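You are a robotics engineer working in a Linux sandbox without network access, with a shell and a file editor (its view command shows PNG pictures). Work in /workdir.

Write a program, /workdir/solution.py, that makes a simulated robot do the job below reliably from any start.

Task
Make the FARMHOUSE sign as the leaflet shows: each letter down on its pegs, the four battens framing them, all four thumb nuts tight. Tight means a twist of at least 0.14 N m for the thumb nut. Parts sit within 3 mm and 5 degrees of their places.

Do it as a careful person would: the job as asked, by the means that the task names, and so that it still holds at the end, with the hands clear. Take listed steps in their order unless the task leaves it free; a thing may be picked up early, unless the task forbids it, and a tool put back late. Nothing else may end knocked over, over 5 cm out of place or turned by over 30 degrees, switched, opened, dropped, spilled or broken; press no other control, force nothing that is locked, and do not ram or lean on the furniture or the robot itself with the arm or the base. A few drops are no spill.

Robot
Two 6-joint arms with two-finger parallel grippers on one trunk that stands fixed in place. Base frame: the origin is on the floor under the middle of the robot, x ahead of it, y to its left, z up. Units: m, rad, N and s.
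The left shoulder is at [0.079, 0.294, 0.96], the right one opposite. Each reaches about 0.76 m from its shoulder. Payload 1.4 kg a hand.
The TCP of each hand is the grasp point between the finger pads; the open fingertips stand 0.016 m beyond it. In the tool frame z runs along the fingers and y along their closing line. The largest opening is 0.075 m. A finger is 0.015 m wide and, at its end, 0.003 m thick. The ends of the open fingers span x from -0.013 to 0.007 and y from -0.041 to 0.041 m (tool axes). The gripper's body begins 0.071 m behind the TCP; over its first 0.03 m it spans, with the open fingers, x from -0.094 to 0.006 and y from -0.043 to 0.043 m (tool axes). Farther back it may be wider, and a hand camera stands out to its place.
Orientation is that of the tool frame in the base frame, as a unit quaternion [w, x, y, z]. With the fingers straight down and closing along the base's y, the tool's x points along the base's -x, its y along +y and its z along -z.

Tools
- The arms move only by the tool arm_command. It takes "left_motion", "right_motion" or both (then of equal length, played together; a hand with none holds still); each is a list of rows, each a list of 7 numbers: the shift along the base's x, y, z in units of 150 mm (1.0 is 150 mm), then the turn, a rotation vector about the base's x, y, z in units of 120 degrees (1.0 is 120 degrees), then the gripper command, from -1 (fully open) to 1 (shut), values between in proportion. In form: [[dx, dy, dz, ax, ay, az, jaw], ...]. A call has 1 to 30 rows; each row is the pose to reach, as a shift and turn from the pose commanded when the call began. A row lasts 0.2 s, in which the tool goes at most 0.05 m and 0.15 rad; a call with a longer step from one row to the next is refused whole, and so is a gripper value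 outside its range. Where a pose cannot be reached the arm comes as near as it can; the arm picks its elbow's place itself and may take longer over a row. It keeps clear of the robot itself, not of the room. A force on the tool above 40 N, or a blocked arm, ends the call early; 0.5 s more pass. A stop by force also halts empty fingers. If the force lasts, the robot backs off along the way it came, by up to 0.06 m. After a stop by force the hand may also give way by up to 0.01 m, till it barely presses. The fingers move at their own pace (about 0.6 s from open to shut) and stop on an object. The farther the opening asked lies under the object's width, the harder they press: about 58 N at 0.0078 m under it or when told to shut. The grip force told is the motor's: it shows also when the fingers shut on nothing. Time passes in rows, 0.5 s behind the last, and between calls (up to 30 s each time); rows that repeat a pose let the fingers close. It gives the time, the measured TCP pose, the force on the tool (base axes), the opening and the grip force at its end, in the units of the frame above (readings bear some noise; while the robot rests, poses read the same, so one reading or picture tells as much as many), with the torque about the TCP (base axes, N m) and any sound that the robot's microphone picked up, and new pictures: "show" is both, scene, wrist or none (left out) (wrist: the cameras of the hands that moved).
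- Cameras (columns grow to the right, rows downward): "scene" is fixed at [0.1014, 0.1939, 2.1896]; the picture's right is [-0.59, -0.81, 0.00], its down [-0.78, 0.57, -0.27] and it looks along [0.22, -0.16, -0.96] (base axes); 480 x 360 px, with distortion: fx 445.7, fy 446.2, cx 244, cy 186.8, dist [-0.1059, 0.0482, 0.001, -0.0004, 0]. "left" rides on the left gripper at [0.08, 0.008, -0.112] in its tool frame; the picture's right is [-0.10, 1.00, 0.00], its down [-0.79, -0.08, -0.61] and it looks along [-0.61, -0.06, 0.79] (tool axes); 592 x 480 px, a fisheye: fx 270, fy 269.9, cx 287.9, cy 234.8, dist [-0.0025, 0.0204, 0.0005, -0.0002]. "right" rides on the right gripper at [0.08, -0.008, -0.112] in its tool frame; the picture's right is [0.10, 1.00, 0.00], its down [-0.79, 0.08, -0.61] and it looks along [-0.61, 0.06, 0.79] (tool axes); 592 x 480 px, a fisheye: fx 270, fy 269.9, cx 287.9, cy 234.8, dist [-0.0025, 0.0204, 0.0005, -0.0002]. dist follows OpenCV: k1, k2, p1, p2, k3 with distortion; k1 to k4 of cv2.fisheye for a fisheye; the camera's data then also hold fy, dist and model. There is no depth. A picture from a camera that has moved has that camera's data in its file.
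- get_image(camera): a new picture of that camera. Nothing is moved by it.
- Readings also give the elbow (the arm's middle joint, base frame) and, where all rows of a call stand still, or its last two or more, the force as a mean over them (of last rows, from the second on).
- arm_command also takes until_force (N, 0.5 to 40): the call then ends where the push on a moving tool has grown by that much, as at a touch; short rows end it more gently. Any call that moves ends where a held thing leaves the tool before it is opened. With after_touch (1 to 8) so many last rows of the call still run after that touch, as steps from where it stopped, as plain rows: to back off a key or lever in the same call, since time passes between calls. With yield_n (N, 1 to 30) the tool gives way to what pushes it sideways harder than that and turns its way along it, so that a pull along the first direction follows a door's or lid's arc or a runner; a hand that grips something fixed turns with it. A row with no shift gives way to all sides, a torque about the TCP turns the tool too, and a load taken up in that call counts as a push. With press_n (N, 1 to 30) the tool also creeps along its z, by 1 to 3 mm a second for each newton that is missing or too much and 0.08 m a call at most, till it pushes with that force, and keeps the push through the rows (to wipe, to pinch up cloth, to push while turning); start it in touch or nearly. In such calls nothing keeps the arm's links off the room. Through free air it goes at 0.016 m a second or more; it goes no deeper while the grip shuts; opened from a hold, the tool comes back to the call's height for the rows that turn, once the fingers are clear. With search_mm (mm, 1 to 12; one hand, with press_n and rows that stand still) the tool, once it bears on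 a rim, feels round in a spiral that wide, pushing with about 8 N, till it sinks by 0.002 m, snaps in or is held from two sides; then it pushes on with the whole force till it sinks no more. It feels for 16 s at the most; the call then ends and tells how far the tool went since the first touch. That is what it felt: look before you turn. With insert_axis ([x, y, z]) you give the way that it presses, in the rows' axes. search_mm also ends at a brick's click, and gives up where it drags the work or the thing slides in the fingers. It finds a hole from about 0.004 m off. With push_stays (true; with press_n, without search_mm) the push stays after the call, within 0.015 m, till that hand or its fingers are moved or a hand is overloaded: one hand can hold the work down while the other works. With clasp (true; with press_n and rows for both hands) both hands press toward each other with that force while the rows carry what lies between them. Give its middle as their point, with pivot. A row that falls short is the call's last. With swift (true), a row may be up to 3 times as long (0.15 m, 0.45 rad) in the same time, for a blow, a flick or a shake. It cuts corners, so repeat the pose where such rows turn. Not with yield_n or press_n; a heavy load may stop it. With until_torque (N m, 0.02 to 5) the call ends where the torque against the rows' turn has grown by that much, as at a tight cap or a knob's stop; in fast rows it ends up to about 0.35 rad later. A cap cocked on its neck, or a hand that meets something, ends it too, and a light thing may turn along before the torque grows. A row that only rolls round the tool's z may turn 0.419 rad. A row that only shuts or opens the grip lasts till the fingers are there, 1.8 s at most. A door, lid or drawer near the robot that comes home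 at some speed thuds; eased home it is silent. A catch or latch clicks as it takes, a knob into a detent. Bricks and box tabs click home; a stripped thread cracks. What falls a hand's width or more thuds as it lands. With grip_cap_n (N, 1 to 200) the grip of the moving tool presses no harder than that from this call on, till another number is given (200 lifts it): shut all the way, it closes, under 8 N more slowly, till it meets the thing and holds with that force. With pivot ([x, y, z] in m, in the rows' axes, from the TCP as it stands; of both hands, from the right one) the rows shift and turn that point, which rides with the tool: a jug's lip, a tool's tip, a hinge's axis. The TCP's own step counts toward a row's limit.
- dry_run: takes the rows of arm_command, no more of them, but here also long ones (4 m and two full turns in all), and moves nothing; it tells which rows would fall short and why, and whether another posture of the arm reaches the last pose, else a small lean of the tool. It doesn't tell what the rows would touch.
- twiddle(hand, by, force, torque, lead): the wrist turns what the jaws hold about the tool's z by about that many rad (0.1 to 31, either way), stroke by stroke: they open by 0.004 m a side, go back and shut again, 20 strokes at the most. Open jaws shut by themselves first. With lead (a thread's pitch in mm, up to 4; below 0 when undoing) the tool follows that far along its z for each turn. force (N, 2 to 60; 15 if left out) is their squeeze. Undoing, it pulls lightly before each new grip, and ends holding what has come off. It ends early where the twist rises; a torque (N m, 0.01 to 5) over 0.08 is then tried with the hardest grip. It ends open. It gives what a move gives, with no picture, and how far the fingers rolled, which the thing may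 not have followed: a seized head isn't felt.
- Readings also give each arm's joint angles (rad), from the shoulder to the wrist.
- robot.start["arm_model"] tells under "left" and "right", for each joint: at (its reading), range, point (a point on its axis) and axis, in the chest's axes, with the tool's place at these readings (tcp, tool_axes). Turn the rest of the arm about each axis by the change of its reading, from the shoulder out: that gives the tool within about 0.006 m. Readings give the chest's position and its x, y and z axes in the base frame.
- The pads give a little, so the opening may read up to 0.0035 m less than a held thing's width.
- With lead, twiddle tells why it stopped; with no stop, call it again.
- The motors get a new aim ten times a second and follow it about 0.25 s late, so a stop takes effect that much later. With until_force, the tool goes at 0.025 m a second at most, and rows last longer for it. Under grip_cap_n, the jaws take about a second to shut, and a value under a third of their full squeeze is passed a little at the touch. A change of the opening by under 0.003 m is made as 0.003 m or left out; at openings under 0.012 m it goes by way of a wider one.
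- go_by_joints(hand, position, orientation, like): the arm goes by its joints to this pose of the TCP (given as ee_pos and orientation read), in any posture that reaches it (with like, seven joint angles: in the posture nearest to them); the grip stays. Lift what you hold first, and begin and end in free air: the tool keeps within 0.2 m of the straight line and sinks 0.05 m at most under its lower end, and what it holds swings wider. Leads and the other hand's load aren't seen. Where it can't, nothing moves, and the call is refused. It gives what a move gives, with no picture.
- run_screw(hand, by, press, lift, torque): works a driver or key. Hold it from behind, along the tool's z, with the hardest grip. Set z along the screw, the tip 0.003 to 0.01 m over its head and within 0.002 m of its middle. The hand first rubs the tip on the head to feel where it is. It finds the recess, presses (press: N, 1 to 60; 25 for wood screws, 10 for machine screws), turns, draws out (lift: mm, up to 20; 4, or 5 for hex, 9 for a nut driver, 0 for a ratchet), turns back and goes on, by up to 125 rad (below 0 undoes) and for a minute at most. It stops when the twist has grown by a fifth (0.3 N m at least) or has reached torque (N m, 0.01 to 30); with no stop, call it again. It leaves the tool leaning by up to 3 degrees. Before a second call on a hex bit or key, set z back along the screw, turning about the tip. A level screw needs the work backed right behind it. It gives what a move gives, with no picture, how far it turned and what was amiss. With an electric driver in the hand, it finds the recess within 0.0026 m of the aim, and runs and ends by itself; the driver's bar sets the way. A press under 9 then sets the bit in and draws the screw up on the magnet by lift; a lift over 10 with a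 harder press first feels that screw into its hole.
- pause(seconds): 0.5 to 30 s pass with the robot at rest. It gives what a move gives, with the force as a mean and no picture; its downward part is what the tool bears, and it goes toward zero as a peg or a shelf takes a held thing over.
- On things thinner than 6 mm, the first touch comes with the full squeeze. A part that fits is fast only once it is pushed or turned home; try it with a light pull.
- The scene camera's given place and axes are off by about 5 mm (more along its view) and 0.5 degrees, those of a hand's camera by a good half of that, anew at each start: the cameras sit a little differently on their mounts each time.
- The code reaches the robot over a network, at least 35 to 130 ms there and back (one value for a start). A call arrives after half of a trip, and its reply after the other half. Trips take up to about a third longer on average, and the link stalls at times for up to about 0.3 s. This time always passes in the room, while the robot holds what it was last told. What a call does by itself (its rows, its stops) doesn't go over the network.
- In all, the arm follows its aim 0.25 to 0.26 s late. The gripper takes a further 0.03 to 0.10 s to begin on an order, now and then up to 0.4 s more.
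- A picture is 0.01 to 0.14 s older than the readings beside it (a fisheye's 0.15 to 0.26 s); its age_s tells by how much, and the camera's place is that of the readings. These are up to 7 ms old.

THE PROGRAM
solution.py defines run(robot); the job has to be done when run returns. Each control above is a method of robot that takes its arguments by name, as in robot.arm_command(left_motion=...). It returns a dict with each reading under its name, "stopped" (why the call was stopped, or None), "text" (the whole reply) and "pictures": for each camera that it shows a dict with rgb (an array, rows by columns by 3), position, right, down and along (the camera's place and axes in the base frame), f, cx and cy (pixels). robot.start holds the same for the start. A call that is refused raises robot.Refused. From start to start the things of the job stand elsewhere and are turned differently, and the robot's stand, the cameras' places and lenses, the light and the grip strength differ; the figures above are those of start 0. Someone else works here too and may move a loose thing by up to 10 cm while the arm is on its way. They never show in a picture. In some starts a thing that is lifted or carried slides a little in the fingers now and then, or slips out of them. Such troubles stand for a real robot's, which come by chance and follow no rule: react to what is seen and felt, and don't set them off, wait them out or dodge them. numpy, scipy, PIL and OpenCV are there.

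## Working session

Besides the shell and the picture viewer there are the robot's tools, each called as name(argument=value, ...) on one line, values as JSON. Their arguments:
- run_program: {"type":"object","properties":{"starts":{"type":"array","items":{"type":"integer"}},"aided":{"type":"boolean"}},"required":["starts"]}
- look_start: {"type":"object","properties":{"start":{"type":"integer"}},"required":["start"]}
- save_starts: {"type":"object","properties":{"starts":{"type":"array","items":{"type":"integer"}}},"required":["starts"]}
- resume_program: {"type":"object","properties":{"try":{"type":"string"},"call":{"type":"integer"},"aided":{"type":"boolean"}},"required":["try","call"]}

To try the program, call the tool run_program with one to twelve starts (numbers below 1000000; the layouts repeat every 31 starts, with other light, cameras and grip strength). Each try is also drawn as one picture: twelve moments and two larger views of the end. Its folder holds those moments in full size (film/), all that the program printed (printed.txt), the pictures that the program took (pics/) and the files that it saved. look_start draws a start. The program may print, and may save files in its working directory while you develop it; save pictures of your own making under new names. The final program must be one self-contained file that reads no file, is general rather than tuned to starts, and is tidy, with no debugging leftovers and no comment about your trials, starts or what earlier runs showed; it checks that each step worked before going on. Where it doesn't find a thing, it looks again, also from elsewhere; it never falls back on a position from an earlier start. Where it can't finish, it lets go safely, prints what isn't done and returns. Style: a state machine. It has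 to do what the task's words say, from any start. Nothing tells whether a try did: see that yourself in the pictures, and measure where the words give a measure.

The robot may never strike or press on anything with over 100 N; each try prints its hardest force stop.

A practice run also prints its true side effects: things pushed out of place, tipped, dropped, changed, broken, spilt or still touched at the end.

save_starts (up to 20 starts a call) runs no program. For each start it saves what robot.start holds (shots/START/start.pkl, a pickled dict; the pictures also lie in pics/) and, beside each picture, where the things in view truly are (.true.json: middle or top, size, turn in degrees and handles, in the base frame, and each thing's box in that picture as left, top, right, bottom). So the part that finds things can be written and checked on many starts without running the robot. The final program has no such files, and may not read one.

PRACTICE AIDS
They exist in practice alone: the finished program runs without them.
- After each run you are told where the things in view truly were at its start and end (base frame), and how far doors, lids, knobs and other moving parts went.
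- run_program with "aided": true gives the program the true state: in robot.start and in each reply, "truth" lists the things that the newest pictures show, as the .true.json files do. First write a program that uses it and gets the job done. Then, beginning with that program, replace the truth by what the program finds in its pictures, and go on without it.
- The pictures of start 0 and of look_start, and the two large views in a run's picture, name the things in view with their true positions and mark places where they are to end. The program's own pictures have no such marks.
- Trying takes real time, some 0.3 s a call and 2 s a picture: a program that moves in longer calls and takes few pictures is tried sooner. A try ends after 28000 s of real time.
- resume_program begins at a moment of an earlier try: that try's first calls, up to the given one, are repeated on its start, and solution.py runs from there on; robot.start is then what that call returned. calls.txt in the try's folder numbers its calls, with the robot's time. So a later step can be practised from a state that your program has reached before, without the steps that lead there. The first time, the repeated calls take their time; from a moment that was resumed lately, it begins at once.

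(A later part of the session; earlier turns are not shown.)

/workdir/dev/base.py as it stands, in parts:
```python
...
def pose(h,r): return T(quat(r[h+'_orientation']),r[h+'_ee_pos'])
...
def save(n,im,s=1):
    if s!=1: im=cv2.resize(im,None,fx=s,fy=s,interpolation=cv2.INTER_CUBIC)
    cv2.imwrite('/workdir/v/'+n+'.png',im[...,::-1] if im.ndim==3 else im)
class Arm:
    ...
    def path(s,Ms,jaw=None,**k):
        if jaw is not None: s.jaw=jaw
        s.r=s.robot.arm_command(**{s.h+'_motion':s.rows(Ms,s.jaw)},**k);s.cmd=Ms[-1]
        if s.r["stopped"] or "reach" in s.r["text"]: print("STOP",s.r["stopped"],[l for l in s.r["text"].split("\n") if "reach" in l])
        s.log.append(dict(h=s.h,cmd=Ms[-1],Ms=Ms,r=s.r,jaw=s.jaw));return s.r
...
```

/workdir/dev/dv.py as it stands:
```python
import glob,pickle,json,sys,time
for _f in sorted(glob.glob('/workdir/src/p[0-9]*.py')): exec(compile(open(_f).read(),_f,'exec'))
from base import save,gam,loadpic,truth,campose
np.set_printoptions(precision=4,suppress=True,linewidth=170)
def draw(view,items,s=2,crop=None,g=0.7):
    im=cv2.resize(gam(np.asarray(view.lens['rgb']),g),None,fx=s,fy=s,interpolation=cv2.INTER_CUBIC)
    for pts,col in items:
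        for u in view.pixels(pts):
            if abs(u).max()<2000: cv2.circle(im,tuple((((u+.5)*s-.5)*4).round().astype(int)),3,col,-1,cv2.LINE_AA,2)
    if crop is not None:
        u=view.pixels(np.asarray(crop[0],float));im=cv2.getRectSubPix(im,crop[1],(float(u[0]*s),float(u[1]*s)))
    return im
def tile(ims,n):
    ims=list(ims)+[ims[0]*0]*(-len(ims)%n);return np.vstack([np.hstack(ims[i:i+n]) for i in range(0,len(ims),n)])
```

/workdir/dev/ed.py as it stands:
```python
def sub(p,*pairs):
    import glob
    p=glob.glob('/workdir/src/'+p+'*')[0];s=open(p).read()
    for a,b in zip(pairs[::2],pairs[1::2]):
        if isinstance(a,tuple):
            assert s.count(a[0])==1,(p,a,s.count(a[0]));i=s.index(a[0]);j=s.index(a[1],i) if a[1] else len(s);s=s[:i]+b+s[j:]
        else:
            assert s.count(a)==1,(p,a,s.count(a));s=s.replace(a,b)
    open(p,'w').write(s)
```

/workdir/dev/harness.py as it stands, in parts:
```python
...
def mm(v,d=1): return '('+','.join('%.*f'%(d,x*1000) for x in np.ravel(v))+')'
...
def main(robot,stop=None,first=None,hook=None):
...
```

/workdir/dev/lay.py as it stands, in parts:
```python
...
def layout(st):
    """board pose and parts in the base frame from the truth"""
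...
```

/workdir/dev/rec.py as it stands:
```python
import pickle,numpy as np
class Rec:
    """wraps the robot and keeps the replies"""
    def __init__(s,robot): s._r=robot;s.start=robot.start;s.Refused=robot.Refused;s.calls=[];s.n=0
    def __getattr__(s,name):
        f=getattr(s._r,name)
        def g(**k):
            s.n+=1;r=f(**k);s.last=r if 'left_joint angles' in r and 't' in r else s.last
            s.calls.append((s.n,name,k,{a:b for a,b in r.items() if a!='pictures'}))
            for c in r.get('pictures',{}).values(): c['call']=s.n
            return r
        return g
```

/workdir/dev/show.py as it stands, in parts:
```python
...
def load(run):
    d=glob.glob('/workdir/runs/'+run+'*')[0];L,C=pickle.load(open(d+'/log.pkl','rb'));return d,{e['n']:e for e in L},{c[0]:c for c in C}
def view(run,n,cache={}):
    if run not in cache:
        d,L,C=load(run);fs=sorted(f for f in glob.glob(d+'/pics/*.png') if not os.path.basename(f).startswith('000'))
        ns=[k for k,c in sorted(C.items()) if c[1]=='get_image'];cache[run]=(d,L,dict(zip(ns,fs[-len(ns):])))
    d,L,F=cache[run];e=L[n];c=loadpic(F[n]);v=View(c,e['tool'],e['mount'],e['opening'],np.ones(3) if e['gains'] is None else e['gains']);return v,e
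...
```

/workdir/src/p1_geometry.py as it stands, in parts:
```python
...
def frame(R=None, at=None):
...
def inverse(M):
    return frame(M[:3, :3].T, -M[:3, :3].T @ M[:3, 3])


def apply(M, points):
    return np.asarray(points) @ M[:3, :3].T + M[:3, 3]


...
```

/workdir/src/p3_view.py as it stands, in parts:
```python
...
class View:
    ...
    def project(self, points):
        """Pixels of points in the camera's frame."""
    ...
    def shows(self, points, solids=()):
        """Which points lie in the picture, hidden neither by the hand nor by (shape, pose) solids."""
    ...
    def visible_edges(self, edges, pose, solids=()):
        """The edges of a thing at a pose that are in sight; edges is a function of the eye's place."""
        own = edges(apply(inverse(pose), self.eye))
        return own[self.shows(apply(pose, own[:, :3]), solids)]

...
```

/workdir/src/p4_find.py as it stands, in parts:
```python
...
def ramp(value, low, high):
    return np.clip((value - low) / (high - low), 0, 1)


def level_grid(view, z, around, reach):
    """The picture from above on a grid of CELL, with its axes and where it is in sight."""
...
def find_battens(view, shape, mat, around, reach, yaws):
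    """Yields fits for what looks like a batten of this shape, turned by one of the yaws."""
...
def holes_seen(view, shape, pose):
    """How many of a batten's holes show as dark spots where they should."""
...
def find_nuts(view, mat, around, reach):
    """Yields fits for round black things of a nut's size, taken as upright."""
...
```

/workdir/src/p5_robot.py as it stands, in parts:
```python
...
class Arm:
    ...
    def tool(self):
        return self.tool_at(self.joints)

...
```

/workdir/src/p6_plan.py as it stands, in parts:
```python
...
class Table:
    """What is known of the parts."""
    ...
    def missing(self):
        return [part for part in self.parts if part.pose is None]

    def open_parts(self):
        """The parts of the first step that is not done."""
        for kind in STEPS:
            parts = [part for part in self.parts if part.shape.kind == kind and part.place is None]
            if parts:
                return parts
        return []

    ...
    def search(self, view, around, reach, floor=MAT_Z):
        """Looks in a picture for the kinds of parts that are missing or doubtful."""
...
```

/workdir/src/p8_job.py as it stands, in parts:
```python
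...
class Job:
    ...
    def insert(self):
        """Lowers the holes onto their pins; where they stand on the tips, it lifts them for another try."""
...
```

```bash
cd /workdir/dev; cat lay.py | head -20; cat > e3.py <<'E'
from show import *
from lay import layout
for run,st in (('015_start5',5),('015_start17',17),('015_start0',0)):
    d,L,C=load(run);B,T=layout(st);tb=Table();tr=[]
    for t in T:
        if 'batten' in t['name'] or 'nut' in t['name']: tr.append((t['name'],apply(inverse(B),np.array(t['centre']))))
    print(run,[(n[:2],mm(p,0)) for n,p in tr])
    for n,e in L.items():
        if e['state']!='survey' or n>110: continue
        v,e=view(run,n);sight=v.tool[:3,:3]@np.array([-np.sin(20*DEG),0,np.cos(20*DEG)]);spot=v.eye+sight*(MAT_Z-v.eye[2])/sight[2];t0=time.time()
        o=[('sh',f) for f in find_battens(v,SHORT,MAT_Z,spot,.19,np.arange(0,180,4)*DEG)]+[('lo',f) for f in find_battens(v,LONG,MAT_Z,spot,.35,np.arange(-21,21.1,1.5)*DEG)]+[('th',f) for f in find_nuts(v,MAT_Z,spot,.19)]
        print(' ',n,e['side'][0],mm(spot[:2],0),*['%s%s%.2f'%(k,mm(f.pose[:3,3],0),f.share) for k,f in o])
E
python3 e3.py
```

```text
from dv import *
SP=pickle.load(open('/workdir/dev/startposes.pkl','rb'))
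def layout(st):
    """board pose and parts in the base frame from the truth"""
    Bs=[]
    for h in SIDES:
        c=loadpic(f'/workdir/shots/{st}/pics/000_{h}.png');tool,g=SP[st,h]
        Bs.append(campose(c)@inverse(tool@nominal_mount(h)))
    T=truth(st);L=[t for t in T if t['name']=='long batten']
    x=np.mean([B[0,3] for B in Bs]);y=np.mean([B[1,3] for B in Bs]);yaw=np.mean([yaw_of(B) for B in Bs])
    return flat(x,y,0.748,yaw),T
if __name__=='__main__':
    ims=[]
    for st in range(31):
        B,T=layout(st);s=520
        im=np.full((360,640,3),255,np.uint8)
        def px(P): P=np.asarray(P);return np.int32(np.c_[320-P[:,1]*s-20,360-(P[:,0]-0.13)*s])
        def poly(P,c,th=1): cv2.polylines(im,[px(P)],True,c,th)
        poly(apply(B@MAT_PLACE,at_height(MAT.outline,0)),(0,160,0));poly(apply(B,at_height(BOARD.outline,0)),(90,60,20))
        for t in T:
015_start5 [('sh', '(-440,49,-1)'), ('lo', '(-2,161,-1)'), ('sh', '(411,-123,-1)'), ('lo', '(-20,111,-1)'), ('th', '(-369,223,-9)'), ('th', '(313,270,-9)'), ('th', '(-416,-12,-1)')]
  28 r (95,-125)
  30 r (283,-121) sh(416,-137,-1)1.00
  32 r (410,-56)
  34 r (409,89) th(330,251,-6)1.00
  36 r (360,227) th(408,120,-5)0.98 th(328,248,-7)0.97
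  38 r (167,149) lo(11,157,-1)1.00 lo(-10,105,0)0.91 th(324,250,-6)1.00
  41 l (-97,-129)
  43 l (-282,-123)
  45 l (-411,-62)
  47 l (-409,83) sh(-431,54,-0)0.99 th(-358,221,-6)1.00
  49 l (-359,220) th(-357,222,-7)1.00
  51 l (-165,142) lo(-9,107,-1)0.98 lo(10,157,-0)0.99 th(-350,218,-6)1.00
  54 r (191,293) lo(11,160,-2)0.98 th(324,255,-6)1.00 th(187,469,-6)0.61
  56 r (510,167) th(335,246,-6)1.00
  58 r (498,-102)
  60 r (-8,4)
  62 r (197,-2)
  66 l (-193,292) lo(11,157,1)0.99 lo(-5,104,5)0.87 th(-352,225,-6)0.92
  68 l (-506,173) th(-358,225,-7)1.00
  70 l (-497,-101)
  73 l (-1,1)
  75 l (-206,1)
015_start17 [('sh', '(-349,-25,-1)'), ('lo', '(-2,154,-1)'), ('sh', '(396,163,-1)'), ('lo', '(-19,103,-1)'), ('th', '(-358,144,-1)'), ('th', '(232,275,-9)'), ('th', '(-479,74,-7)')]
  28 r (102,-125)
  30 r (284,-123)
  32 r (410,-61) th(412,4,-6)1.00
  34 r (410,79) th(256,250,-7)0.92
  36 r (361,215) sh(409,137,-3)0.98 lo(-8,103,-2)0.91 th(258,249,-7)1.00
  38 r (164,150) lo(-6,108,-3)0.89
  41 l (-106,-131)
  43 l (-280,-128)
  45 l (-413,-60)
  47 l (-412,75) lo(-8,109,-3)0.99 th(-344,175,-5)1.00
  49 l (-361,212) lo(9,154,-4)0.99 lo(-11,101,-0)0.91 th(-468,102,-8)0.64 th(-347,167,-7)1.00
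  51 l (-175,141) lo(-10,107,-0)0.99 lo(10,156,1)0.95 th(-347,175,-5)0.95
  54 r (195,281) th(251,256,-7)0.91
  56 r (499,171) sh(407,137,-2)0.93
  58 r (499,-97)
  60 r (-5,-4)
  62 r (203,1)
  65 l (-195,275) lo(6,160,-3)0.99 lo(-14,115,-6)0.88 th(-350,171,-5)0.93
  67 l (-512,165) th(-473,106,-9)0.72 th(-346,171,-6)0.98
  69 l (-496,-104)
  71 l (-1,-10)
  73 l (-209,-9) th(-348,175,-4)0.98
015_start0 [('sh', '(-365,-67,-1)'), ('lo', '(-7,168,-1)'), ('sh', '(372,184,-1)'), ('lo', '(-24,117,-1)'), ('th', '(-370,162,-1)'), ('th', '(135,224,-9)'), ('th', '(-465,168,-9)')]
  28 r (100,-123)
  30 r (278,-121)
  32 r (409,-59) lo(-12,108,-2)0.98 th(449,47,-6)1.00
  35 r (408,76) th(452,50,-7)1.00
  37 r (357,218) sh(391,153,-2)0.94 lo(-9,103,-3)0.88 th(167,193,-6)0.93
  40 r (168,146) lo(-10,107,-2)0.96 th(155,205,-7)0.98
  44 l (-99,-131)
  46 l (-282,-128) sh(-360,-62,-0)0.99
  48 l (-410,-60)
  50 l (-409,81) lo(-8,107,-1)1.00 th(-352,172,-5)1.00 th(-447,176,-7)1.00
  52 l (-358,212) lo(11,159,-7)0.99 lo(-10,105,-3)0.99 th(-353,170,-6)1.00 th(-446,174,-8)1.00
```

```bash
cd /workdir/dev; python3 show.py s=1 size=None dots=0 cols=2 015_start5 45 47 015_start17 45 49
```

```text
(no output)
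```

View /workdir/v/o.png

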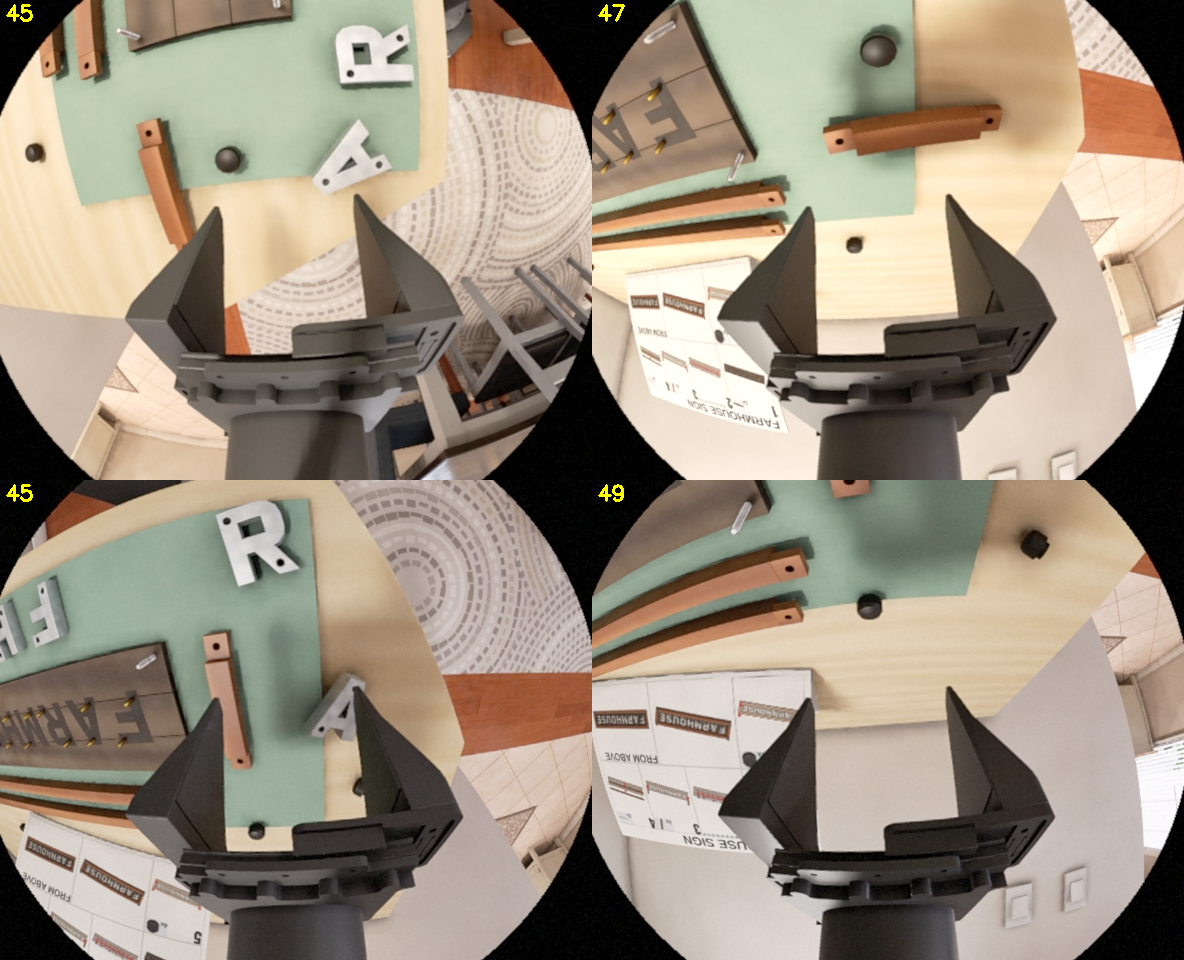

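```bash
cd /workdir/dev; cat > e4.py <<'E'
from show import *
N={'015_start5':[(-357,222,-9),(326,252,-9),(408,120,-1),(-408,-6,-1)],'015_start17':[(412,4,-1),(257,250,-9),(-346,171,-1),(-470,104,-7)],'015_start0':[(450,48,-9),(160,200,-9),(-352,171,-1),(-446,175,-9)]}
ims=[]
for run,ps in N.items():
    d,L,C=load(run)
    for p in ps:
        p=np.array(p)*MM;c=[]
        for n,e in L.items():
            eye=(e['tool']@e['mount'])[:3,3];c.append((norm(eye-p),n))
        k=0
        for dd,n in sorted(c)[:12]:
            v,e=view(run,n)
            if v.shows(p+np.array([[.015,0,0],[-.015,0,0],[0,.015,0],[0,-.015,0]])).all() and k<2 and (k==0 or abs(n-last)>3):
                k+=1;last=n;im=draw(v,[],dd*30,(p,(290,290)),.5);cv2.putText(im,'%d el%.0f'%(n,np.arcsin((v.eye-p)[2]/dd)/DEG),(3,15),0,.5,(255,0,0),1);ims.append(im)
save('o',tile(ims,6))
E
python3 e4.py
```

```text
(no output)
```

View /workdir/v/o.png

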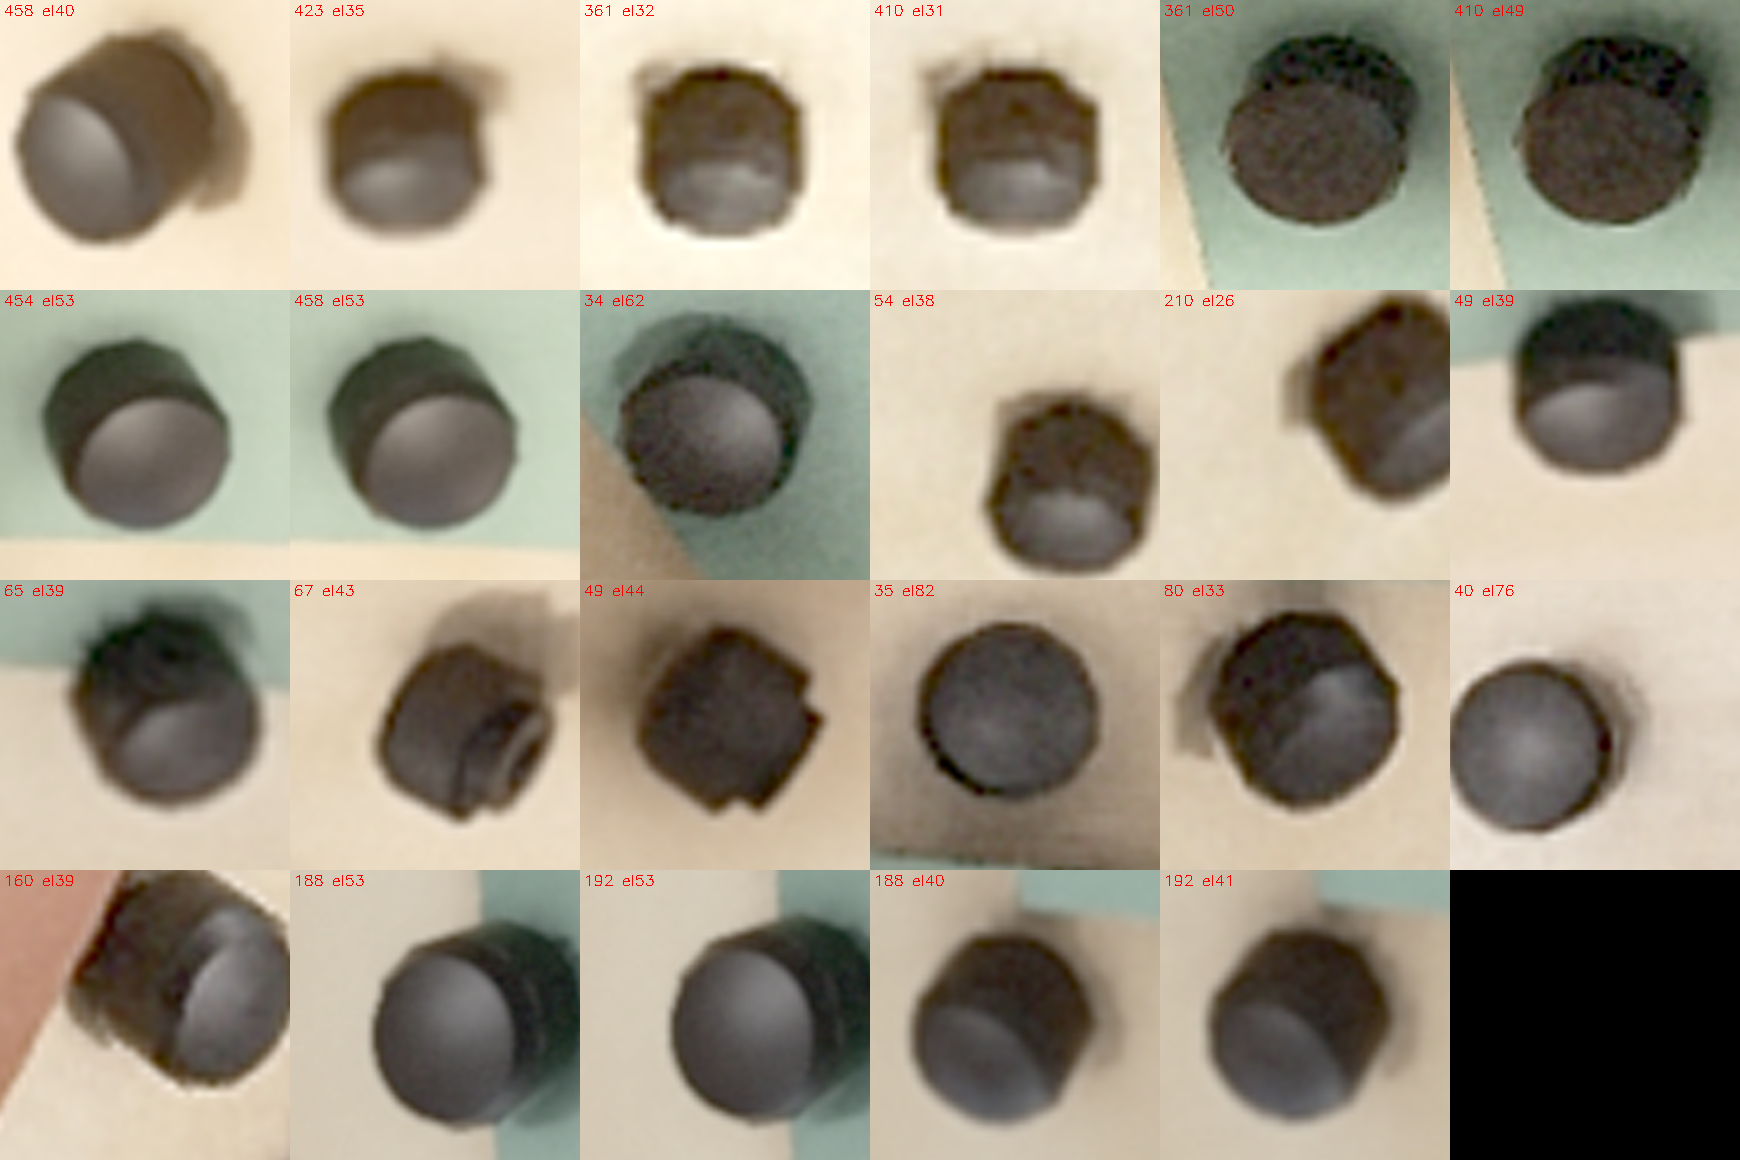

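```bash
cd /workdir/dev; python3 - <<'E'
from ed import sub
sub('p4','''    dark = (np.maximum(r, g) < 0.55 * level) & seen & (ground_near > 0.3)
''','''    dark = (np.maximum(r, g) < np.where(b > 0.95 * g, 0.8, 0.55) * level) & seen & (ground_near > 0.3)
''','''holes_seen(view, shape, fit.pose) >= (2 if shape is SHORT else 1)''','holes_seen(view, shape, fit.pose)')
E
python3 e3.py | grep -v '^  [0-9]* [lr] ([-0-9,]*)$' | cut -c1-150 | head -40; cat > e5.py <<'E'
from show import *
import dv
N={'015_start5':[(-357,222,-9),(326,252,-9),(408,120,-1),(-408,-6,-1)],'015_start17':[(412,4,-1),(257,250,-9),(-346,171,-1)],'015_start0':[(450,48,-9),(160,200,-9),(-352,171,-1),(-446,175,-9)]}
V=[]
for run,ps in N.items():
    d,L,C=load(run)
    for p in ps:
        p=np.array(p)*MM;c=sorted((norm((e['tool']@e['mount'])[:3,3]-p),n) for n,e in L.items())
        for dd,n in c[:10]:
            v,e=view(run,n)
            if dd<.27 and v.shows(p+np.array([[.015,0,0],[-.015,0,0],[0,.015,0],[0,-.015,0]])).all():
                f=v.fit(nut_edges,frame(at=p),[.01,.01,1e-5,1e-5,1e-5,1e-5],(8,6,4,2,2))
                if f.share>.7: V.append((v,f.pose))
print(len(V))
def cost(x):
    r,z0,z1,rt,rc=x;NUT_BODIES[:]=[[(r,z0),(r,z1),(rt,9)],[(rc,-9),(rc,z0)]];t=0
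    for v,P in V:
        f=v.fit(nut_edges,P,[.01,.01,1e-5,1e-5,1e-5,1e-5],(2,2));ed=v.visible_edges(nut_edges,f.pose);X=inverse(v.camera)@f.pose
        found,across,w=v.search(ed,X,2);er=((found-v.project(apply(X,ed[:,:3])))*across).sum(1);t+=np.minimum(er**2,.5).mean()
    return t/len(V)
from scipy.optimize import minimize
x0=np.array([11,-4,6,8.5,7]);print(cost(x0))
r=minimize(cost,x0,method='Nelder-Mead',options=dict(maxfev=150,initial_simplex=np.vstack([x0,x0+np.eye(5)*.8])));print(r.x,r.fun)
E
python3 e5.py
```

```text
015_start5 [('sh', '(-440,49,-1)'), ('lo', '(-2,161,-1)'), ('sh', '(411,-123,-1)'), ('lo', '(-20,111,-1)'), ('th', '(-369,223,-9)'), ('th', '(313,270,
  30 r (283,-121) sh(416,-137,-1)1.00
  34 r (409,89) th(330,251,-6)1.00
  36 r (360,227) th(408,120,-5)0.98 th(328,248,-7)0.97
  38 r (167,149) lo(11,157,-1)1.00 lo(-10,105,0)0.91 th(324,250,-6)1.00
  47 l (-409,83) sh(-431,54,-0)0.99 th(-358,221,-6)1.00
  49 l (-359,220) th(-357,222,-7)1.00
  51 l (-165,142) lo(-9,107,-1)0.98 lo(10,157,-0)0.99 th(-350,218,-6)1.00
  54 r (191,293) lo(11,160,-2)0.98 th(324,255,-6)1.00 th(187,469,-6)0.61
  56 r (510,167) th(335,246,-6)1.00
  66 l (-193,292) lo(11,157,1)0.99 lo(-5,104,5)0.87 th(-352,225,-6)0.92
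  68 l (-506,173) th(-358,225,-7)1.00
015_start17 [('sh', '(-349,-25,-1)'), ('lo', '(-2,154,-1)'), ('sh', '(396,163,-1)'), ('lo', '(-19,103,-1)'), ('th', '(-358,144,-1)'), ('th', '(232,275
  32 r (410,-61) th(412,4,-6)1.00
  34 r (410,79) sh(409,138,-2)0.98 th(414,3,-6)0.94 th(256,250,-7)0.92
  36 r (361,215) sh(409,137,-3)0.98 lo(-8,103,-2)0.91 th(258,249,-7)1.00
  38 r (164,150) lo(-6,108,-3)0.89
  47 l (-412,75) lo(-8,109,-3)0.99 th(-344,175,-5)1.00
  49 l (-361,212) lo(9,154,-4)0.99 lo(-11,101,-0)0.91 th(-468,102,-8)0.64 th(-347,167,-7)1.00
  51 l (-175,141) lo(-10,107,-0)0.99 lo(10,156,1)0.95 th(-347,175,-5)0.95
  54 r (195,281) th(251,256,-7)0.91
  56 r (499,171) sh(407,137,-2)0.93
  65 l (-195,275) lo(6,160,-3)0.99 lo(-14,115,-6)0.88 th(-350,171,-5)0.93
  67 l (-512,165) th(-473,106,-9)0.72 th(-346,171,-6)0.98
  73 l (-209,-9) sh(-349,1,-2)0.95 th(-348,175,-4)0.98
015_start0 [('sh', '(-365,-67,-1)'), ('lo', '(-7,168,-1)'), ('sh', '(372,184,-1)'), ('lo', '(-24,117,-1)'), ('th', '(-370,162,-1)'), ('th', '(135,224,
  32 r (409,-59) lo(-12,108,-2)0.98 th(449,47,-6)1.00
  35 r (408,76) sh(392,155,-1)0.99 th(452,50,-7)1.00
  37 r (357,218) sh(391,153,-2)0.94 lo(-9,103,-3)0.88 th(167,193,-6)0.93
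  40 r (168,146) lo(-10,107,-2)0.96 th(155,205,-7)0.98
  46 l (-282,-128) sh(-360,-62,-0)0.99
  50 l (-409,81) lo(-8,107,-1)1.00 th(-352,172,-5)1.00 th(-447,176,-7)1.00
  52 l (-358,212) lo(11,159,-7)0.99 lo(-10,105,-3)0.99 th(-353,170,-6)1.00 th(-446,174,-8)1.00
34
0.4050494085073493
[10.3861 -3.176   6.0524  8.6397  4.7955] 0.07659277071601346
```

```bash
cd /workdir/dev; cat > e6.py <<'E'
from show import *
ims=[]
for n,spot in((45,(-.411,-.062)),(47,(-.409,.083))):
    v,e=view('015_start5',n);rgb,seen,xs,ys=level_grid(v,MAT_Z+.006,spot,.19);r,g,b=cv2.split(rgb+5)
    ground=((b<.95*g)&(r<1.3*g)&(g>60)&seen).astype(np.float32);ims+=[np.uint8(np.clip(rgb,0,255)),np.uint8(np.dstack([ground*255]*3))];print(v.rgb.mean((0,1)),e['gains'],rgb[int((0-ys[0])/CELL),int((-.37-xs[0])/CELL)])
v,e=view('015_start17',45);rgb,seen,xs,ys=level_grid(v,-.001,(-.413,-.06),.19);r,g,b=cv2.split(rgb+5);ims+=[np.uint8(np.clip(rgb,0,255)),np.uint8(np.dstack([ramp(r/g,1.3,1.5)*255*seen]*3))]
print(e['gains'],rgb[int((0-ys[0])/CELL),int((-.349-xs[0])/CELL)])
save('o',cv2.resize(tile(ims,6),None,fx=1.5,fy=1.5))
E
python3 e6.py
```

```text
[125.3899 127.9337 114.5999] [0.8827 1.     1.0804] [150.9489 188.6454 167.8488]
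[137.4185 138.3313 122.9995] [0.8827 1.     1.0804] [158.675  199.1727 176.5   ]
[0.9391 1.     1.0449] [150.9842 111.0012  95.148 ]
```

View /workdir/v/o.png

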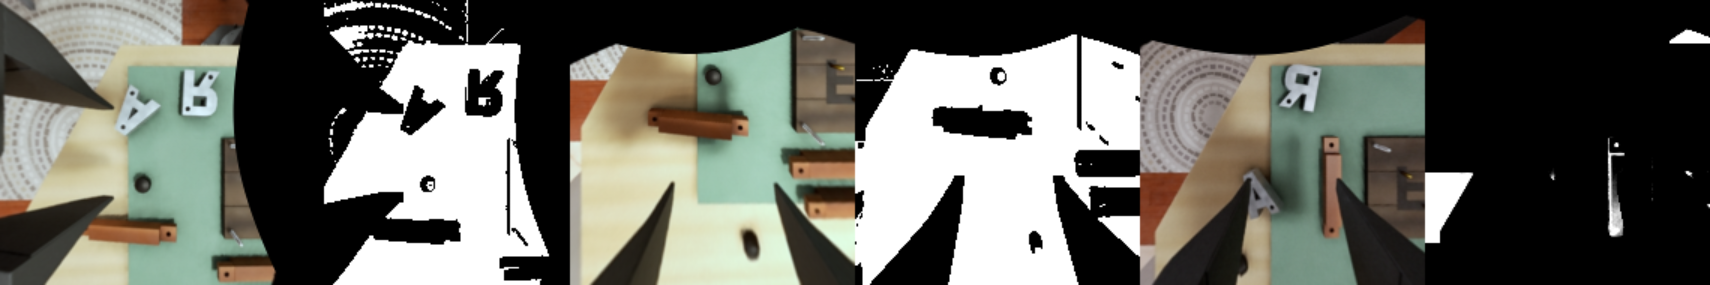

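```bash
cd /workdir/dev; python3 - <<'E'
from ed import sub
sub('p4','''np.where(b > 0.95 * g, 0.8, 0.55)''','np.where((r > 0.93 * g) & (b > 0.86 * g), 0.8, 0.55)','ramp(r / g, 1.3, 1.5)','ramp(r / g, 1.18, 1.34)')
sub('p2','[[(11, -4), (11, 6), (8.5, 9)], [(7, -9), (7, -4)]]','[[(10.5, -3.5), (10.5, 6), (8.6, 9)], [(6.5, -9), (6.5, -3.5)]]')
E
python3 e3.py | grep -v '^  [0-9]* [lr] ([-0-9,]*)$' | cut -c1-150 | grep -v '^015' | sed -E 's/,-?[0-9]+\)([01]\.)/)\1/g' | tr '\n' ';' ; cd ..; cat > solution.py <<'E'
import sys; sys.path.insert(0,'/workdir/dev')
import harness
def run(robot):
    harness.main(robot,stop=lambda j,n: n=='choose' and j.troubles>7)
E
python3 - <<'E'
import sys;sys.path.insert(0,'/workdir/dev')
from ed import sub
sub('p8','''view = self.table.missing() and self.cell.look_at''','''view = any(part.pose is None for part in wanted) and self.cell.look_at''',
'''        for spots in (SURVEY[:6], SURVEY[6:]):
''','''        for spots, wanted in ((SURVEY[:6], self.table.parts), (SURVEY[6:], self.table.open_parts())):
''')
E
cd dev; python3 -c "import harness"
```

```text
  30 r (283,-121) sh(416,-137)1.00;  32 r (410,-56) th(409,117)0.96;  34 r (409,89) lo(-10,104)0.99 th(408,120)1.00 th(330,249)1.00;  36 r (360,227) lo(9,154)0.98 th(407,118)1.00 th(328,246)0.89;  38 r (167,149) lo(11,157)1.00 th(303,154)0.61 th(323,247)0.84;  45 l (-411,-62) th(-410,-7)0.90;  47 l (-409,83) sh(-431,54)0.99 lo(-9,106)1.00 th(-408,-7)0.82 th(-358,219)0.95;  49 l (-359,220) lo(10,156)0.99 lo(-11,103)0.88 th(-357,220)1.00;  51 l (-165,142) lo(-10,109)0.97 lo(10,157)0.99 th(-349,216)0.89;  54 r (191,293) lo(12,161)0.97 lo(-15,105)0.89 th(323,254)1.00;  56 r (510,167) th(409,119)0.94 th(336,245)0.91;  66 l (-193,292) lo(10,160)0.99 lo(-12,108)0.93 th(-351,223)0.85;  68 l (-506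,173) sh(-432,57)0.89 th(-358,223)1.00;  75 l (-206,1) lo(-11,109)0.99;  32 r (410,-61) th(412,3)1.00;  34 r (410,79) sh(409,139)0.98 th(412,2)0.93 th(256,248)0.79;  36 r (361,215) sh(409,137)0.98 lo(-8,103)0.91 th(259,247)0.79;  38 r (164,150) lo(-6,108)0.88;  47 l (-412,75) lo(-8,108)0.99 th(-345,173)1.00;  49 l (-361,212) lo(10,155)1.00 lo(-12,100)0.92 th(-467,101)0.72 th(-347,165)1.00;  51 l (-175,141) lo(-10,107)0.99 lo(10,156)0.95 th(-347,173)0.93;  54 r (195,281) th(250,254)0.91;  56 r (499,171) sh(407,136)0.62;  62 r (203,1) lo(-9,106)0.96;  65 l (-195,275) lo(6,160)0.99 lo(-14,115)0.88 th(-349,170)0.91;  67 l (-512,165) th(-473,105)0.70 th(-347,169)0.95;  73 l (-209,-9) sh(-349,1)0.95 th(-348,173)0.96;  32 r (409,-59) lo(-11,107)0.98 th(448,46)1.00;  35 r (408,76) th(452,50)1.00;  37 r (357,218) sh(391,153)0.94 lo(-9,103)0.90 th(169,192)0.93;  40 r (168,146) lo(-11,107)0.96 th(156,204)0.98;  46 l (-282,-128) sh(-360,-62)0.99;  48 l (-410,-60) sh(-359,-60)0.99;  50 l (-409,81) lo(-8,107)1.00 th(-352,170)1.00 th(-447,175)1.00;  52 l (-358,212) lo(11,159)0.99 lo(-10,105)0.99 th(-353,167)0.98 th(-445,172)1.00;
```

run_program(starts=[0,3,5,8,17,23])

```text
start 0: the program ran to its end; ended at 850 s after 651 calls; force stops 0; side effects: fs long1 is still touched; picture: runs/017_start0/film.png
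truly, at the start (base frame, m): short batten middle [0.357, 0.276, 0.747], turned -176.0 degrees; tin f letter middle [0.359, 0.346, 0.747], turned -106.0 degrees; tin a letter middle [0.292, 0.166, 0.746], turned -94.0 degrees; long batten middle [0.574, -0.093, 0.747], turned -90.0 degrees; tin r letter middle [0.481, 0.33, 0.746], turned 19.0 degrees; tin h letter middle [0.258, -0.02, 0.746], turned -164.0 degrees; short batten middle [0.572, -0.472, 0.747], turned -47.0 degrees; tin o letter middle [0.302, -0.501, 0.746], turned -9.0 degrees; tin u letter middle [0.292, -0.415, 0.746], turned -93.0 degrees; long batten middle [0.524, -0.073, 0.747], turned -90.0 degrees; tin s letter middle [0.27, -0.183, 0.746], turned -122.0 degrees; tin e letter middle [0.274, -0.272, 0.746], turned 67.0 degrees; tin m letter middle [0.299, 0.089, 0.746], turned -152.0 degrees; thumb nut middle [0.585, 0.27, 0.747], turned 115.0 degrees; thumb nut middle [0.623, -0.237, 0.739], turned 11.0 degrees; thumb nut middle [0.596, 0.365, 0.739], turned -70.0 degrees
truly, at the end (base frame, m): short batten middle [0.418, 0.207, 0.757], turned -180.0 degrees; tin f letter middle [0.418, 0.157, 0.756], turned -90.0 degrees; tin a letter middle [0.418, 0.097, 0.756], turned -91.0 degrees; long batten middle [0.553, 0.433, 0.832], turned 2.0 degrees; tin r letter middle [0.417, 0.036, 0.756], turned -90.0 degrees; tin h letter middle [0.417, -0.083, 0.756], turned 90.0 degrees; tin o letter middle [0.417, -0.143, 0.756], turned 90.0 degrees; tin u letter middle [0.418, -0.204, 0.756], turned -90.0 degrees; long batten middle [0.361, -0.083, 0.757], turned -90.0 degrees; tin s letter middle [0.417, -0.264, 0.756], turned 90.0 degrees; tin e letter middle [0.417, -0.323, 0.756], turned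 -89.0 degrees; tin m letter middle [0.418, -0.023, 0.756], turned -90.0 degrees; thumb nut middle [0.585, 0.27, 0.747], turned 115.0 degrees; thumb nut middle [0.623, -0.237, 0.739], turned 11.0 degrees; thumb nut middle [0.596, 0.365, 0.739], turned -70.0 degrees; thumb nut middle [0.467, -0.532, 0.739], turned 47.0 degrees

start 3: the program ran to its end; ended at 444 s after 313 calls; force stops 0; side effects: none; picture: runs/017_start3/film.png
truly, at the start (base frame, m): short batten middle [0.5, 0.415, 0.744], turned 13.0 degrees; tin f letter middle [0.342, 0.133, 0.746], turned -88.0 degrees; tin a letter middle [0.341, 0.245, 0.746], turned -128.0 degrees; long batten middle [0.624, 0.043, 0.747], turned -90.0 degrees; tin r letter middle [0.375, 0.381, 0.746], turned -104.0 degrees; tin h letter middle [0.342, 0.05, 0.746], turned -85.0 degrees; short batten middle [0.474, -0.364, 0.747], turned -6.0 degrees; tin o letter middle [0.303, -0.237, 0.746], turned -139.0 degrees; tin u letter middle [0.317, -0.38, 0.746], turned 123.0 degrees; long batten middle [0.684, -0.115, 0.739], turned 89.0 degrees; tin s letter middle [0.342, -0.116, 0.746], turned -86.0 degrees; tin e letter middle [0.426, -0.444, 0.746], turned 79.0 degrees; tin m letter middle [0.349, -0.027, 0.746], turned -83.0 degrees; thumb nut middle [0.706, 0.317, 0.739], turned 134.0 degrees; thumb nut middle [0.589, -0.369, 0.747], turned -96.0 degrees; thumb nut middle [0.497, 0.321, 0.747], turned 52.0 degrees
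truly, at the end (base frame, m): short batten middle [0.5, 0.415, 0.744], turned 13.0 degrees; tin f letter middle [0.467, 0.207, 0.756], turned -89.0 degrees; tin a letter middle [0.467, 0.147, 0.756], turned -90.0 degrees; long batten middle [0.624, 0.043, 0.747], turned -90.0 degrees; tin r letter middle [0.467, 0.087, 0.756], turned -90.0 degrees; tin h letter middle [0.342, 0.05, 0.746], turned -85.0 degrees; short batten middle [0.474, -0.364, 0.747], turned -6.0 degrees; tin o letter middle [0.467, -0.093, 0.756], turned -90.0 degrees; tin u letter middle [0.467, -0.153, 0.756], turned -90.0 degrees; long batten middle [0.684, -0.115, 0.739], turned 89.0 degrees; tin s letter middle [0.467, -0.213, 0.756], turned -90.0 degrees; tin e letter middle [0.467, -0.273, 0.756], turned -90.0 degrees; tin m letter middle [0.467, 0.027, 0.756], turned -90.0 degrees; thumb nut middle [0.706, 0.317, 0.739], turned 134.0 degrees; thumb nut middle [0.589, -0.369, 0.747], turned -96.0 degrees; thumb nut middle [0.497, 0.321, 0.747], turned 52.0 degrees

start 5: the program ran to its end; ended at 1033 s after 657 calls; force stops 0; side effects: none; picture: runs/017_start5/film.png
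truly, at the start (base frame, m): short batten middle [0.572, 0.448, 0.747], turned -89.0 degrees; tin f letter middle [0.352, 0.171, 0.747], turned 71.0 degrees; tin a letter middle [0.418, 0.437, 0.746], turned -55.0 degrees; long batten middle [0.674, 0.007, 0.747], turned -90.0 degrees; tin r letter middle [0.392, 0.349, 0.746], turned -87.0 degrees; tin h letter middle [0.392, 0.1, 0.746], turned -85.0 degrees; short batten middle [0.38, -0.399, 0.747], turned -154.0 degrees; tin o letter middle [0.387, -0.319, 0.746], turned -100.0 degrees; tin u letter middle [0.526, -0.421, 0.744], turned 108.0 degrees; long batten middle [0.624, 0.027, 0.747], turned -90.0 degrees; tin s letter middle [0.392, -0.066, 0.746], turned -86.0 degrees; tin e letter middle [0.392, -0.232, 0.746], turned -88.0 degrees; tin m letter middle [0.392, 0.017, 0.746], turned -92.0 degrees; thumb nut middle [0.744, 0.373, 0.739], turned -71.0 degrees; thumb nut middle [0.775, -0.31, 0.739], turned 63.0 degrees; thumb nut middle [0.51, 0.425, 0.747], turned -91.0 degrees
truly, at the end (base frame, m): short batten middle [0.5, 0.305, 0.757], turned 171.0 degrees; tin f letter middle [0.493, 0.255, 0.756], turned -99.0 degrees; tin a letter middle [0.484, 0.196, 0.756], turned -99.0 degrees; long batten middle [0.674, 0.007, 0.747], turned -90.0 degrees; tin r letter middle [0.475, 0.137, 0.756], turned -99.0 degrees; tin h letter middle [0.456, 0.019, 0.756], turned -99.0 degrees; short batten middle [0.41, -0.268, 0.757], turned 171.0 degrees; tin o letter middle [0.446, -0.04, 0.756], turned -99.0 degrees; tin u letter middle [0.437, -0.1, 0.756], turned -99.0 degrees; long batten middle [0.397, 0.015, 0.764], turned -90.0 degrees; tin s letter middle [0.427, -0.159, 0.756], turned 81.0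 degrees; tin e letter middle [0.417, -0.218, 0.756], turned -99.0 degrees; tin m letter middle [0.465, 0.078, 0.756], turned -99.0 degrees; thumb nut middle [0.744, 0.373, 0.739], turned -71.0 degrees; thumb nut middle [0.775, -0.31, 0.739], turned 63.0 degrees; thumb nut middle [0.51, 0.425, 0.747], turned -91.0 degrees

start 8: the program ran to its end; ended at 482 s after 341 calls; force stops 0; side effects: none; picture: runs/017_start8/film.png
truly, at the start (base frame, m): short batten middle [0.65, 0.252, 0.745], turned -106.0 degrees; tin f letter middle [0.304, 0.121, 0.746], turned -18.0 degrees; tin a letter middle [0.302, 0.291, 0.746], turned 50.0 degrees; long batten middle [0.624, -0.143, 0.747], turned -90.0 degrees; tin r letter middle [0.413, 0.268, 0.746], turned 1.0 degrees; tin h letter middle [0.305, -0.218, 0.746], turned 137.0 degrees; short batten middle [0.461, -0.55, 0.747], turned -160.0 degrees; tin o letter middle [0.342, -0.299, 0.746], turned -95.0 degrees; tin u letter middle [0.303, -0.486, 0.746], turned 115.0 degrees; long batten middle [0.574, -0.123, 0.747], turned -90.0 degrees; tin s letter middle [0.297, -0.407, 0.745], turned 16.0 degrees; tin e letter middle [0.623, -0.549, 0.746], turned 171.0 degrees; tin m letter middle [0.342, -0.133, 0.746], turned -92.0 degrees; thumb nut middle [0.705, 0.161, 0.739], turned 75.0 degrees; thumb nut middle [0.749, -0.423, 0.739], turned 80.0 degrees; thumb nut middle [0.492, 0.289, 0.747], turned 4.0 degrees
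truly, at the end (base frame, m): short batten middle [0.65, 0.252, 0.745], turned -106.0 degrees; tin f letter middle [0.304, 0.121, 0.746], turned -18.0 degrees; tin a letter middle [0.467, 0.047, 0.756], turned -91.0 degrees; long batten middle [0.624, -0.143, 0.747], turned -90.0 degrees; tin r letter middle [0.467, -0.013, 0.756], turned -89.0 degrees; tin h letter middle [0.467, -0.133, 0.756], turned 90.0 degrees; short batten middle [0.461, -0.55, 0.747], turned -160.0 degrees; tin o letter middle [0.467, -0.193, 0.756], turned -90.0 degrees; tin u letter middle [0.467, -0.253, 0.756], turned -90.0 degrees; long batten middle [0.574, -0.123, 0.747], turned -90.0 degrees; tin s letter middle [0.297, -0.407, 0.745], turned 16.0 degrees; tin e letter middle [0.623, -0.549, 0.746], turned 171.0 degrees; tin m letter middle [0.467, -0.073, 0.756], turned -90.0 degrees; thumb nut middle [0.705, 0.161, 0.739], turned 75.0 degrees; thumb nut middle [0.749, -0.423, 0.739], turned 80.0 degrees; thumb nut middle [0.492, 0.289, 0.747], turned 4.0 degrees

start 17: the program ran to its end; ended at 493 s after 361 calls; force stops 0; side effects: fs u is still touched; picture: runs/017_start17/film.png
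truly, at the start (base frame, m): short batten middle [0.467, 0.315, 0.747], turned 0.0 degrees; tin f letter middle [0.342, 0.133, 0.746], turned -88.0 degrees; tin a letter middle [0.475, 0.413, 0.742], turned 64.0 degrees; long batten middle [0.624, -0.043, 0.747], turned -90.0 degrees; tin r letter middle [0.333, 0.358, 0.746], turned 101.0 degrees; tin h letter middle [0.342, 0.05, 0.746], turned -85.0 degrees; short batten middle [0.607, -0.441, 0.747], turned 51.0 degrees; tin o letter middle [0.343, -0.102, 0.746], turned 179.0 degrees; tin u letter middle [0.322, -0.351, 0.746], turned -2.0 degrees; long batten middle [0.574, -0.023, 0.747], turned -90.0 degrees; tin s letter middle [0.355, -0.436, 0.746], turned 17.0 degrees; tin e letter middle [0.342, -0.282, 0.746], turned -88.0 degrees; tin m letter middle [0.326, -0.023, 0.746], turned -9.0 degrees; thumb nut middle [0.637, 0.313, 0.747], turned -135.0 degrees; thumb nut middle [0.73, -0.284, 0.739], turned -39.0 degrees; thumb nut middle [0.575, 0.438, 0.741], turned 157.0 degrees
truly, at the end (base frame, m): short batten middle [0.467, 0.315, 0.747], turned 0.0 degrees; tin f letter middle [0.342, 0.133, 0.746], turned -88.0 degrees; tin a letter middle [0.475, 0.414, 0.742], turned 65.0 degrees; long batten middle [0.624, -0.043, 0.747], turned -90.0 degrees; tin r letter middle [0.467, 0.088, 0.756], turned -90.0 degrees; tin h letter middle [0.467, -0.032, 0.756], turned -90.0 degrees; short batten middle [0.607, -0.441, 0.747], turned 51.0 degrees; tin o letter middle [0.467, -0.093, 0.756], turned 90.0 degrees; tin u letter middle [0.336, -0.401, 0.933], turned -89.0 degrees; long batten middle [0.574, -0.023, 0.747], turned -90.0 degrees; tin s letter middle [0.355, -0.436, 0.746], turned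 17.0 degrees; tin e letter middle [0.342, -0.282, 0.746], turned -88.0 degrees; tin m letter middle [0.467, 0.028, 0.756], turned -90.0 degrees; thumb nut middle [0.637, 0.313, 0.747], turned -135.0 degrees; thumb nut middle [0.73, -0.284, 0.739], turned -39.0 degrees; thumb nut middle [0.575, 0.438, 0.741], turned 157.0 degrees

start 23: the program ran to its end; ended at 452 s after 334 calls; force stops 0; side effects: fs a is still touched; picture: runs/017_start23/film.png
truly, at the start (base frame, m): short batten middle [0.517, 0.365, 0.747], turned 0.0 degrees; tin f letter middle [0.335, 0.19, 0.743], turned 179.0 degrees; tin a letter middle [0.409, 0.428, 0.746], turned -72.0 degrees; long batten middle [0.638, 0.086, 0.747], turned 91.0 degrees; tin r letter middle [0.63, 0.447, 0.746], turned -44.0 degrees; tin h letter middle [0.369, 0.276, 0.746], turned -58.0 degrees; short batten middle [0.62, -0.431, 0.745], turned -122.0 degrees; tin o letter middle [0.352, -0.374, 0.746], turned -167.0 degrees; tin u letter middle [0.372, -0.286, 0.746], turned 14.0 degrees; long batten middle [0.619, 0.027, 0.747], turned -89.0 degrees; tin s letter middle [0.36, -0.076, 0.746], turned 112.0 degrees; tin e letter middle [0.442, -0.388, 0.746], turned -78.0 degrees; tin m letter middle [0.392, 0.017, 0.746], turned -92.0 degrees; thumb nut middle [0.786, 0.239, 0.739], turned -52.0 degrees; thumb nut middle [0.732, -0.289, 0.739], turned 105.0 degrees; thumb nut middle [0.524, 0.436, 0.747], turned -166.0 degrees
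truly, at the end (base frame, m): short batten middle [0.517, 0.365, 0.747], turned 0.0 degrees; tin f letter middle [0.335, 0.19, 0.743], turned 179.0 degrees; tin a letter middle [0.338, 0.415, 0.922], turned -179.0 degrees; long batten middle [0.638, 0.086, 0.747], turned 91.0 degrees; tin r letter middle [0.518, 0.137, 0.756], turned -90.0 degrees; tin h letter middle [0.518, 0.017, 0.756], turned -90.0 degrees; short batten middle [0.62, -0.431, 0.745], turned -122.0 degrees; tin o letter middle [0.518, -0.043, 0.756], turned -91.0 degrees; tin u letter middle [0.518, -0.103, 0.756], turned -90.0 degrees; long batten middle [0.619, 0.027, 0.747], turned -89.0 degrees; tin s letter middle [0.36, -0.076, 0.746], turned 112.0 degrees; tin e letter middle [0.442, -0.388, 0.746], turned -78.0 degrees; tin m letter middle [0.518, 0.077, 0.756], turned -90.0 degrees; thumb nut middle [0.786, 0.239, 0.739], turned -52.0 degrees; thumb nut middle [0.732, -0.289, 0.739], turned 105.0 degrees; thumb nut middle [0.524, 0.436, 0.747], turned -166.0 degrees
```

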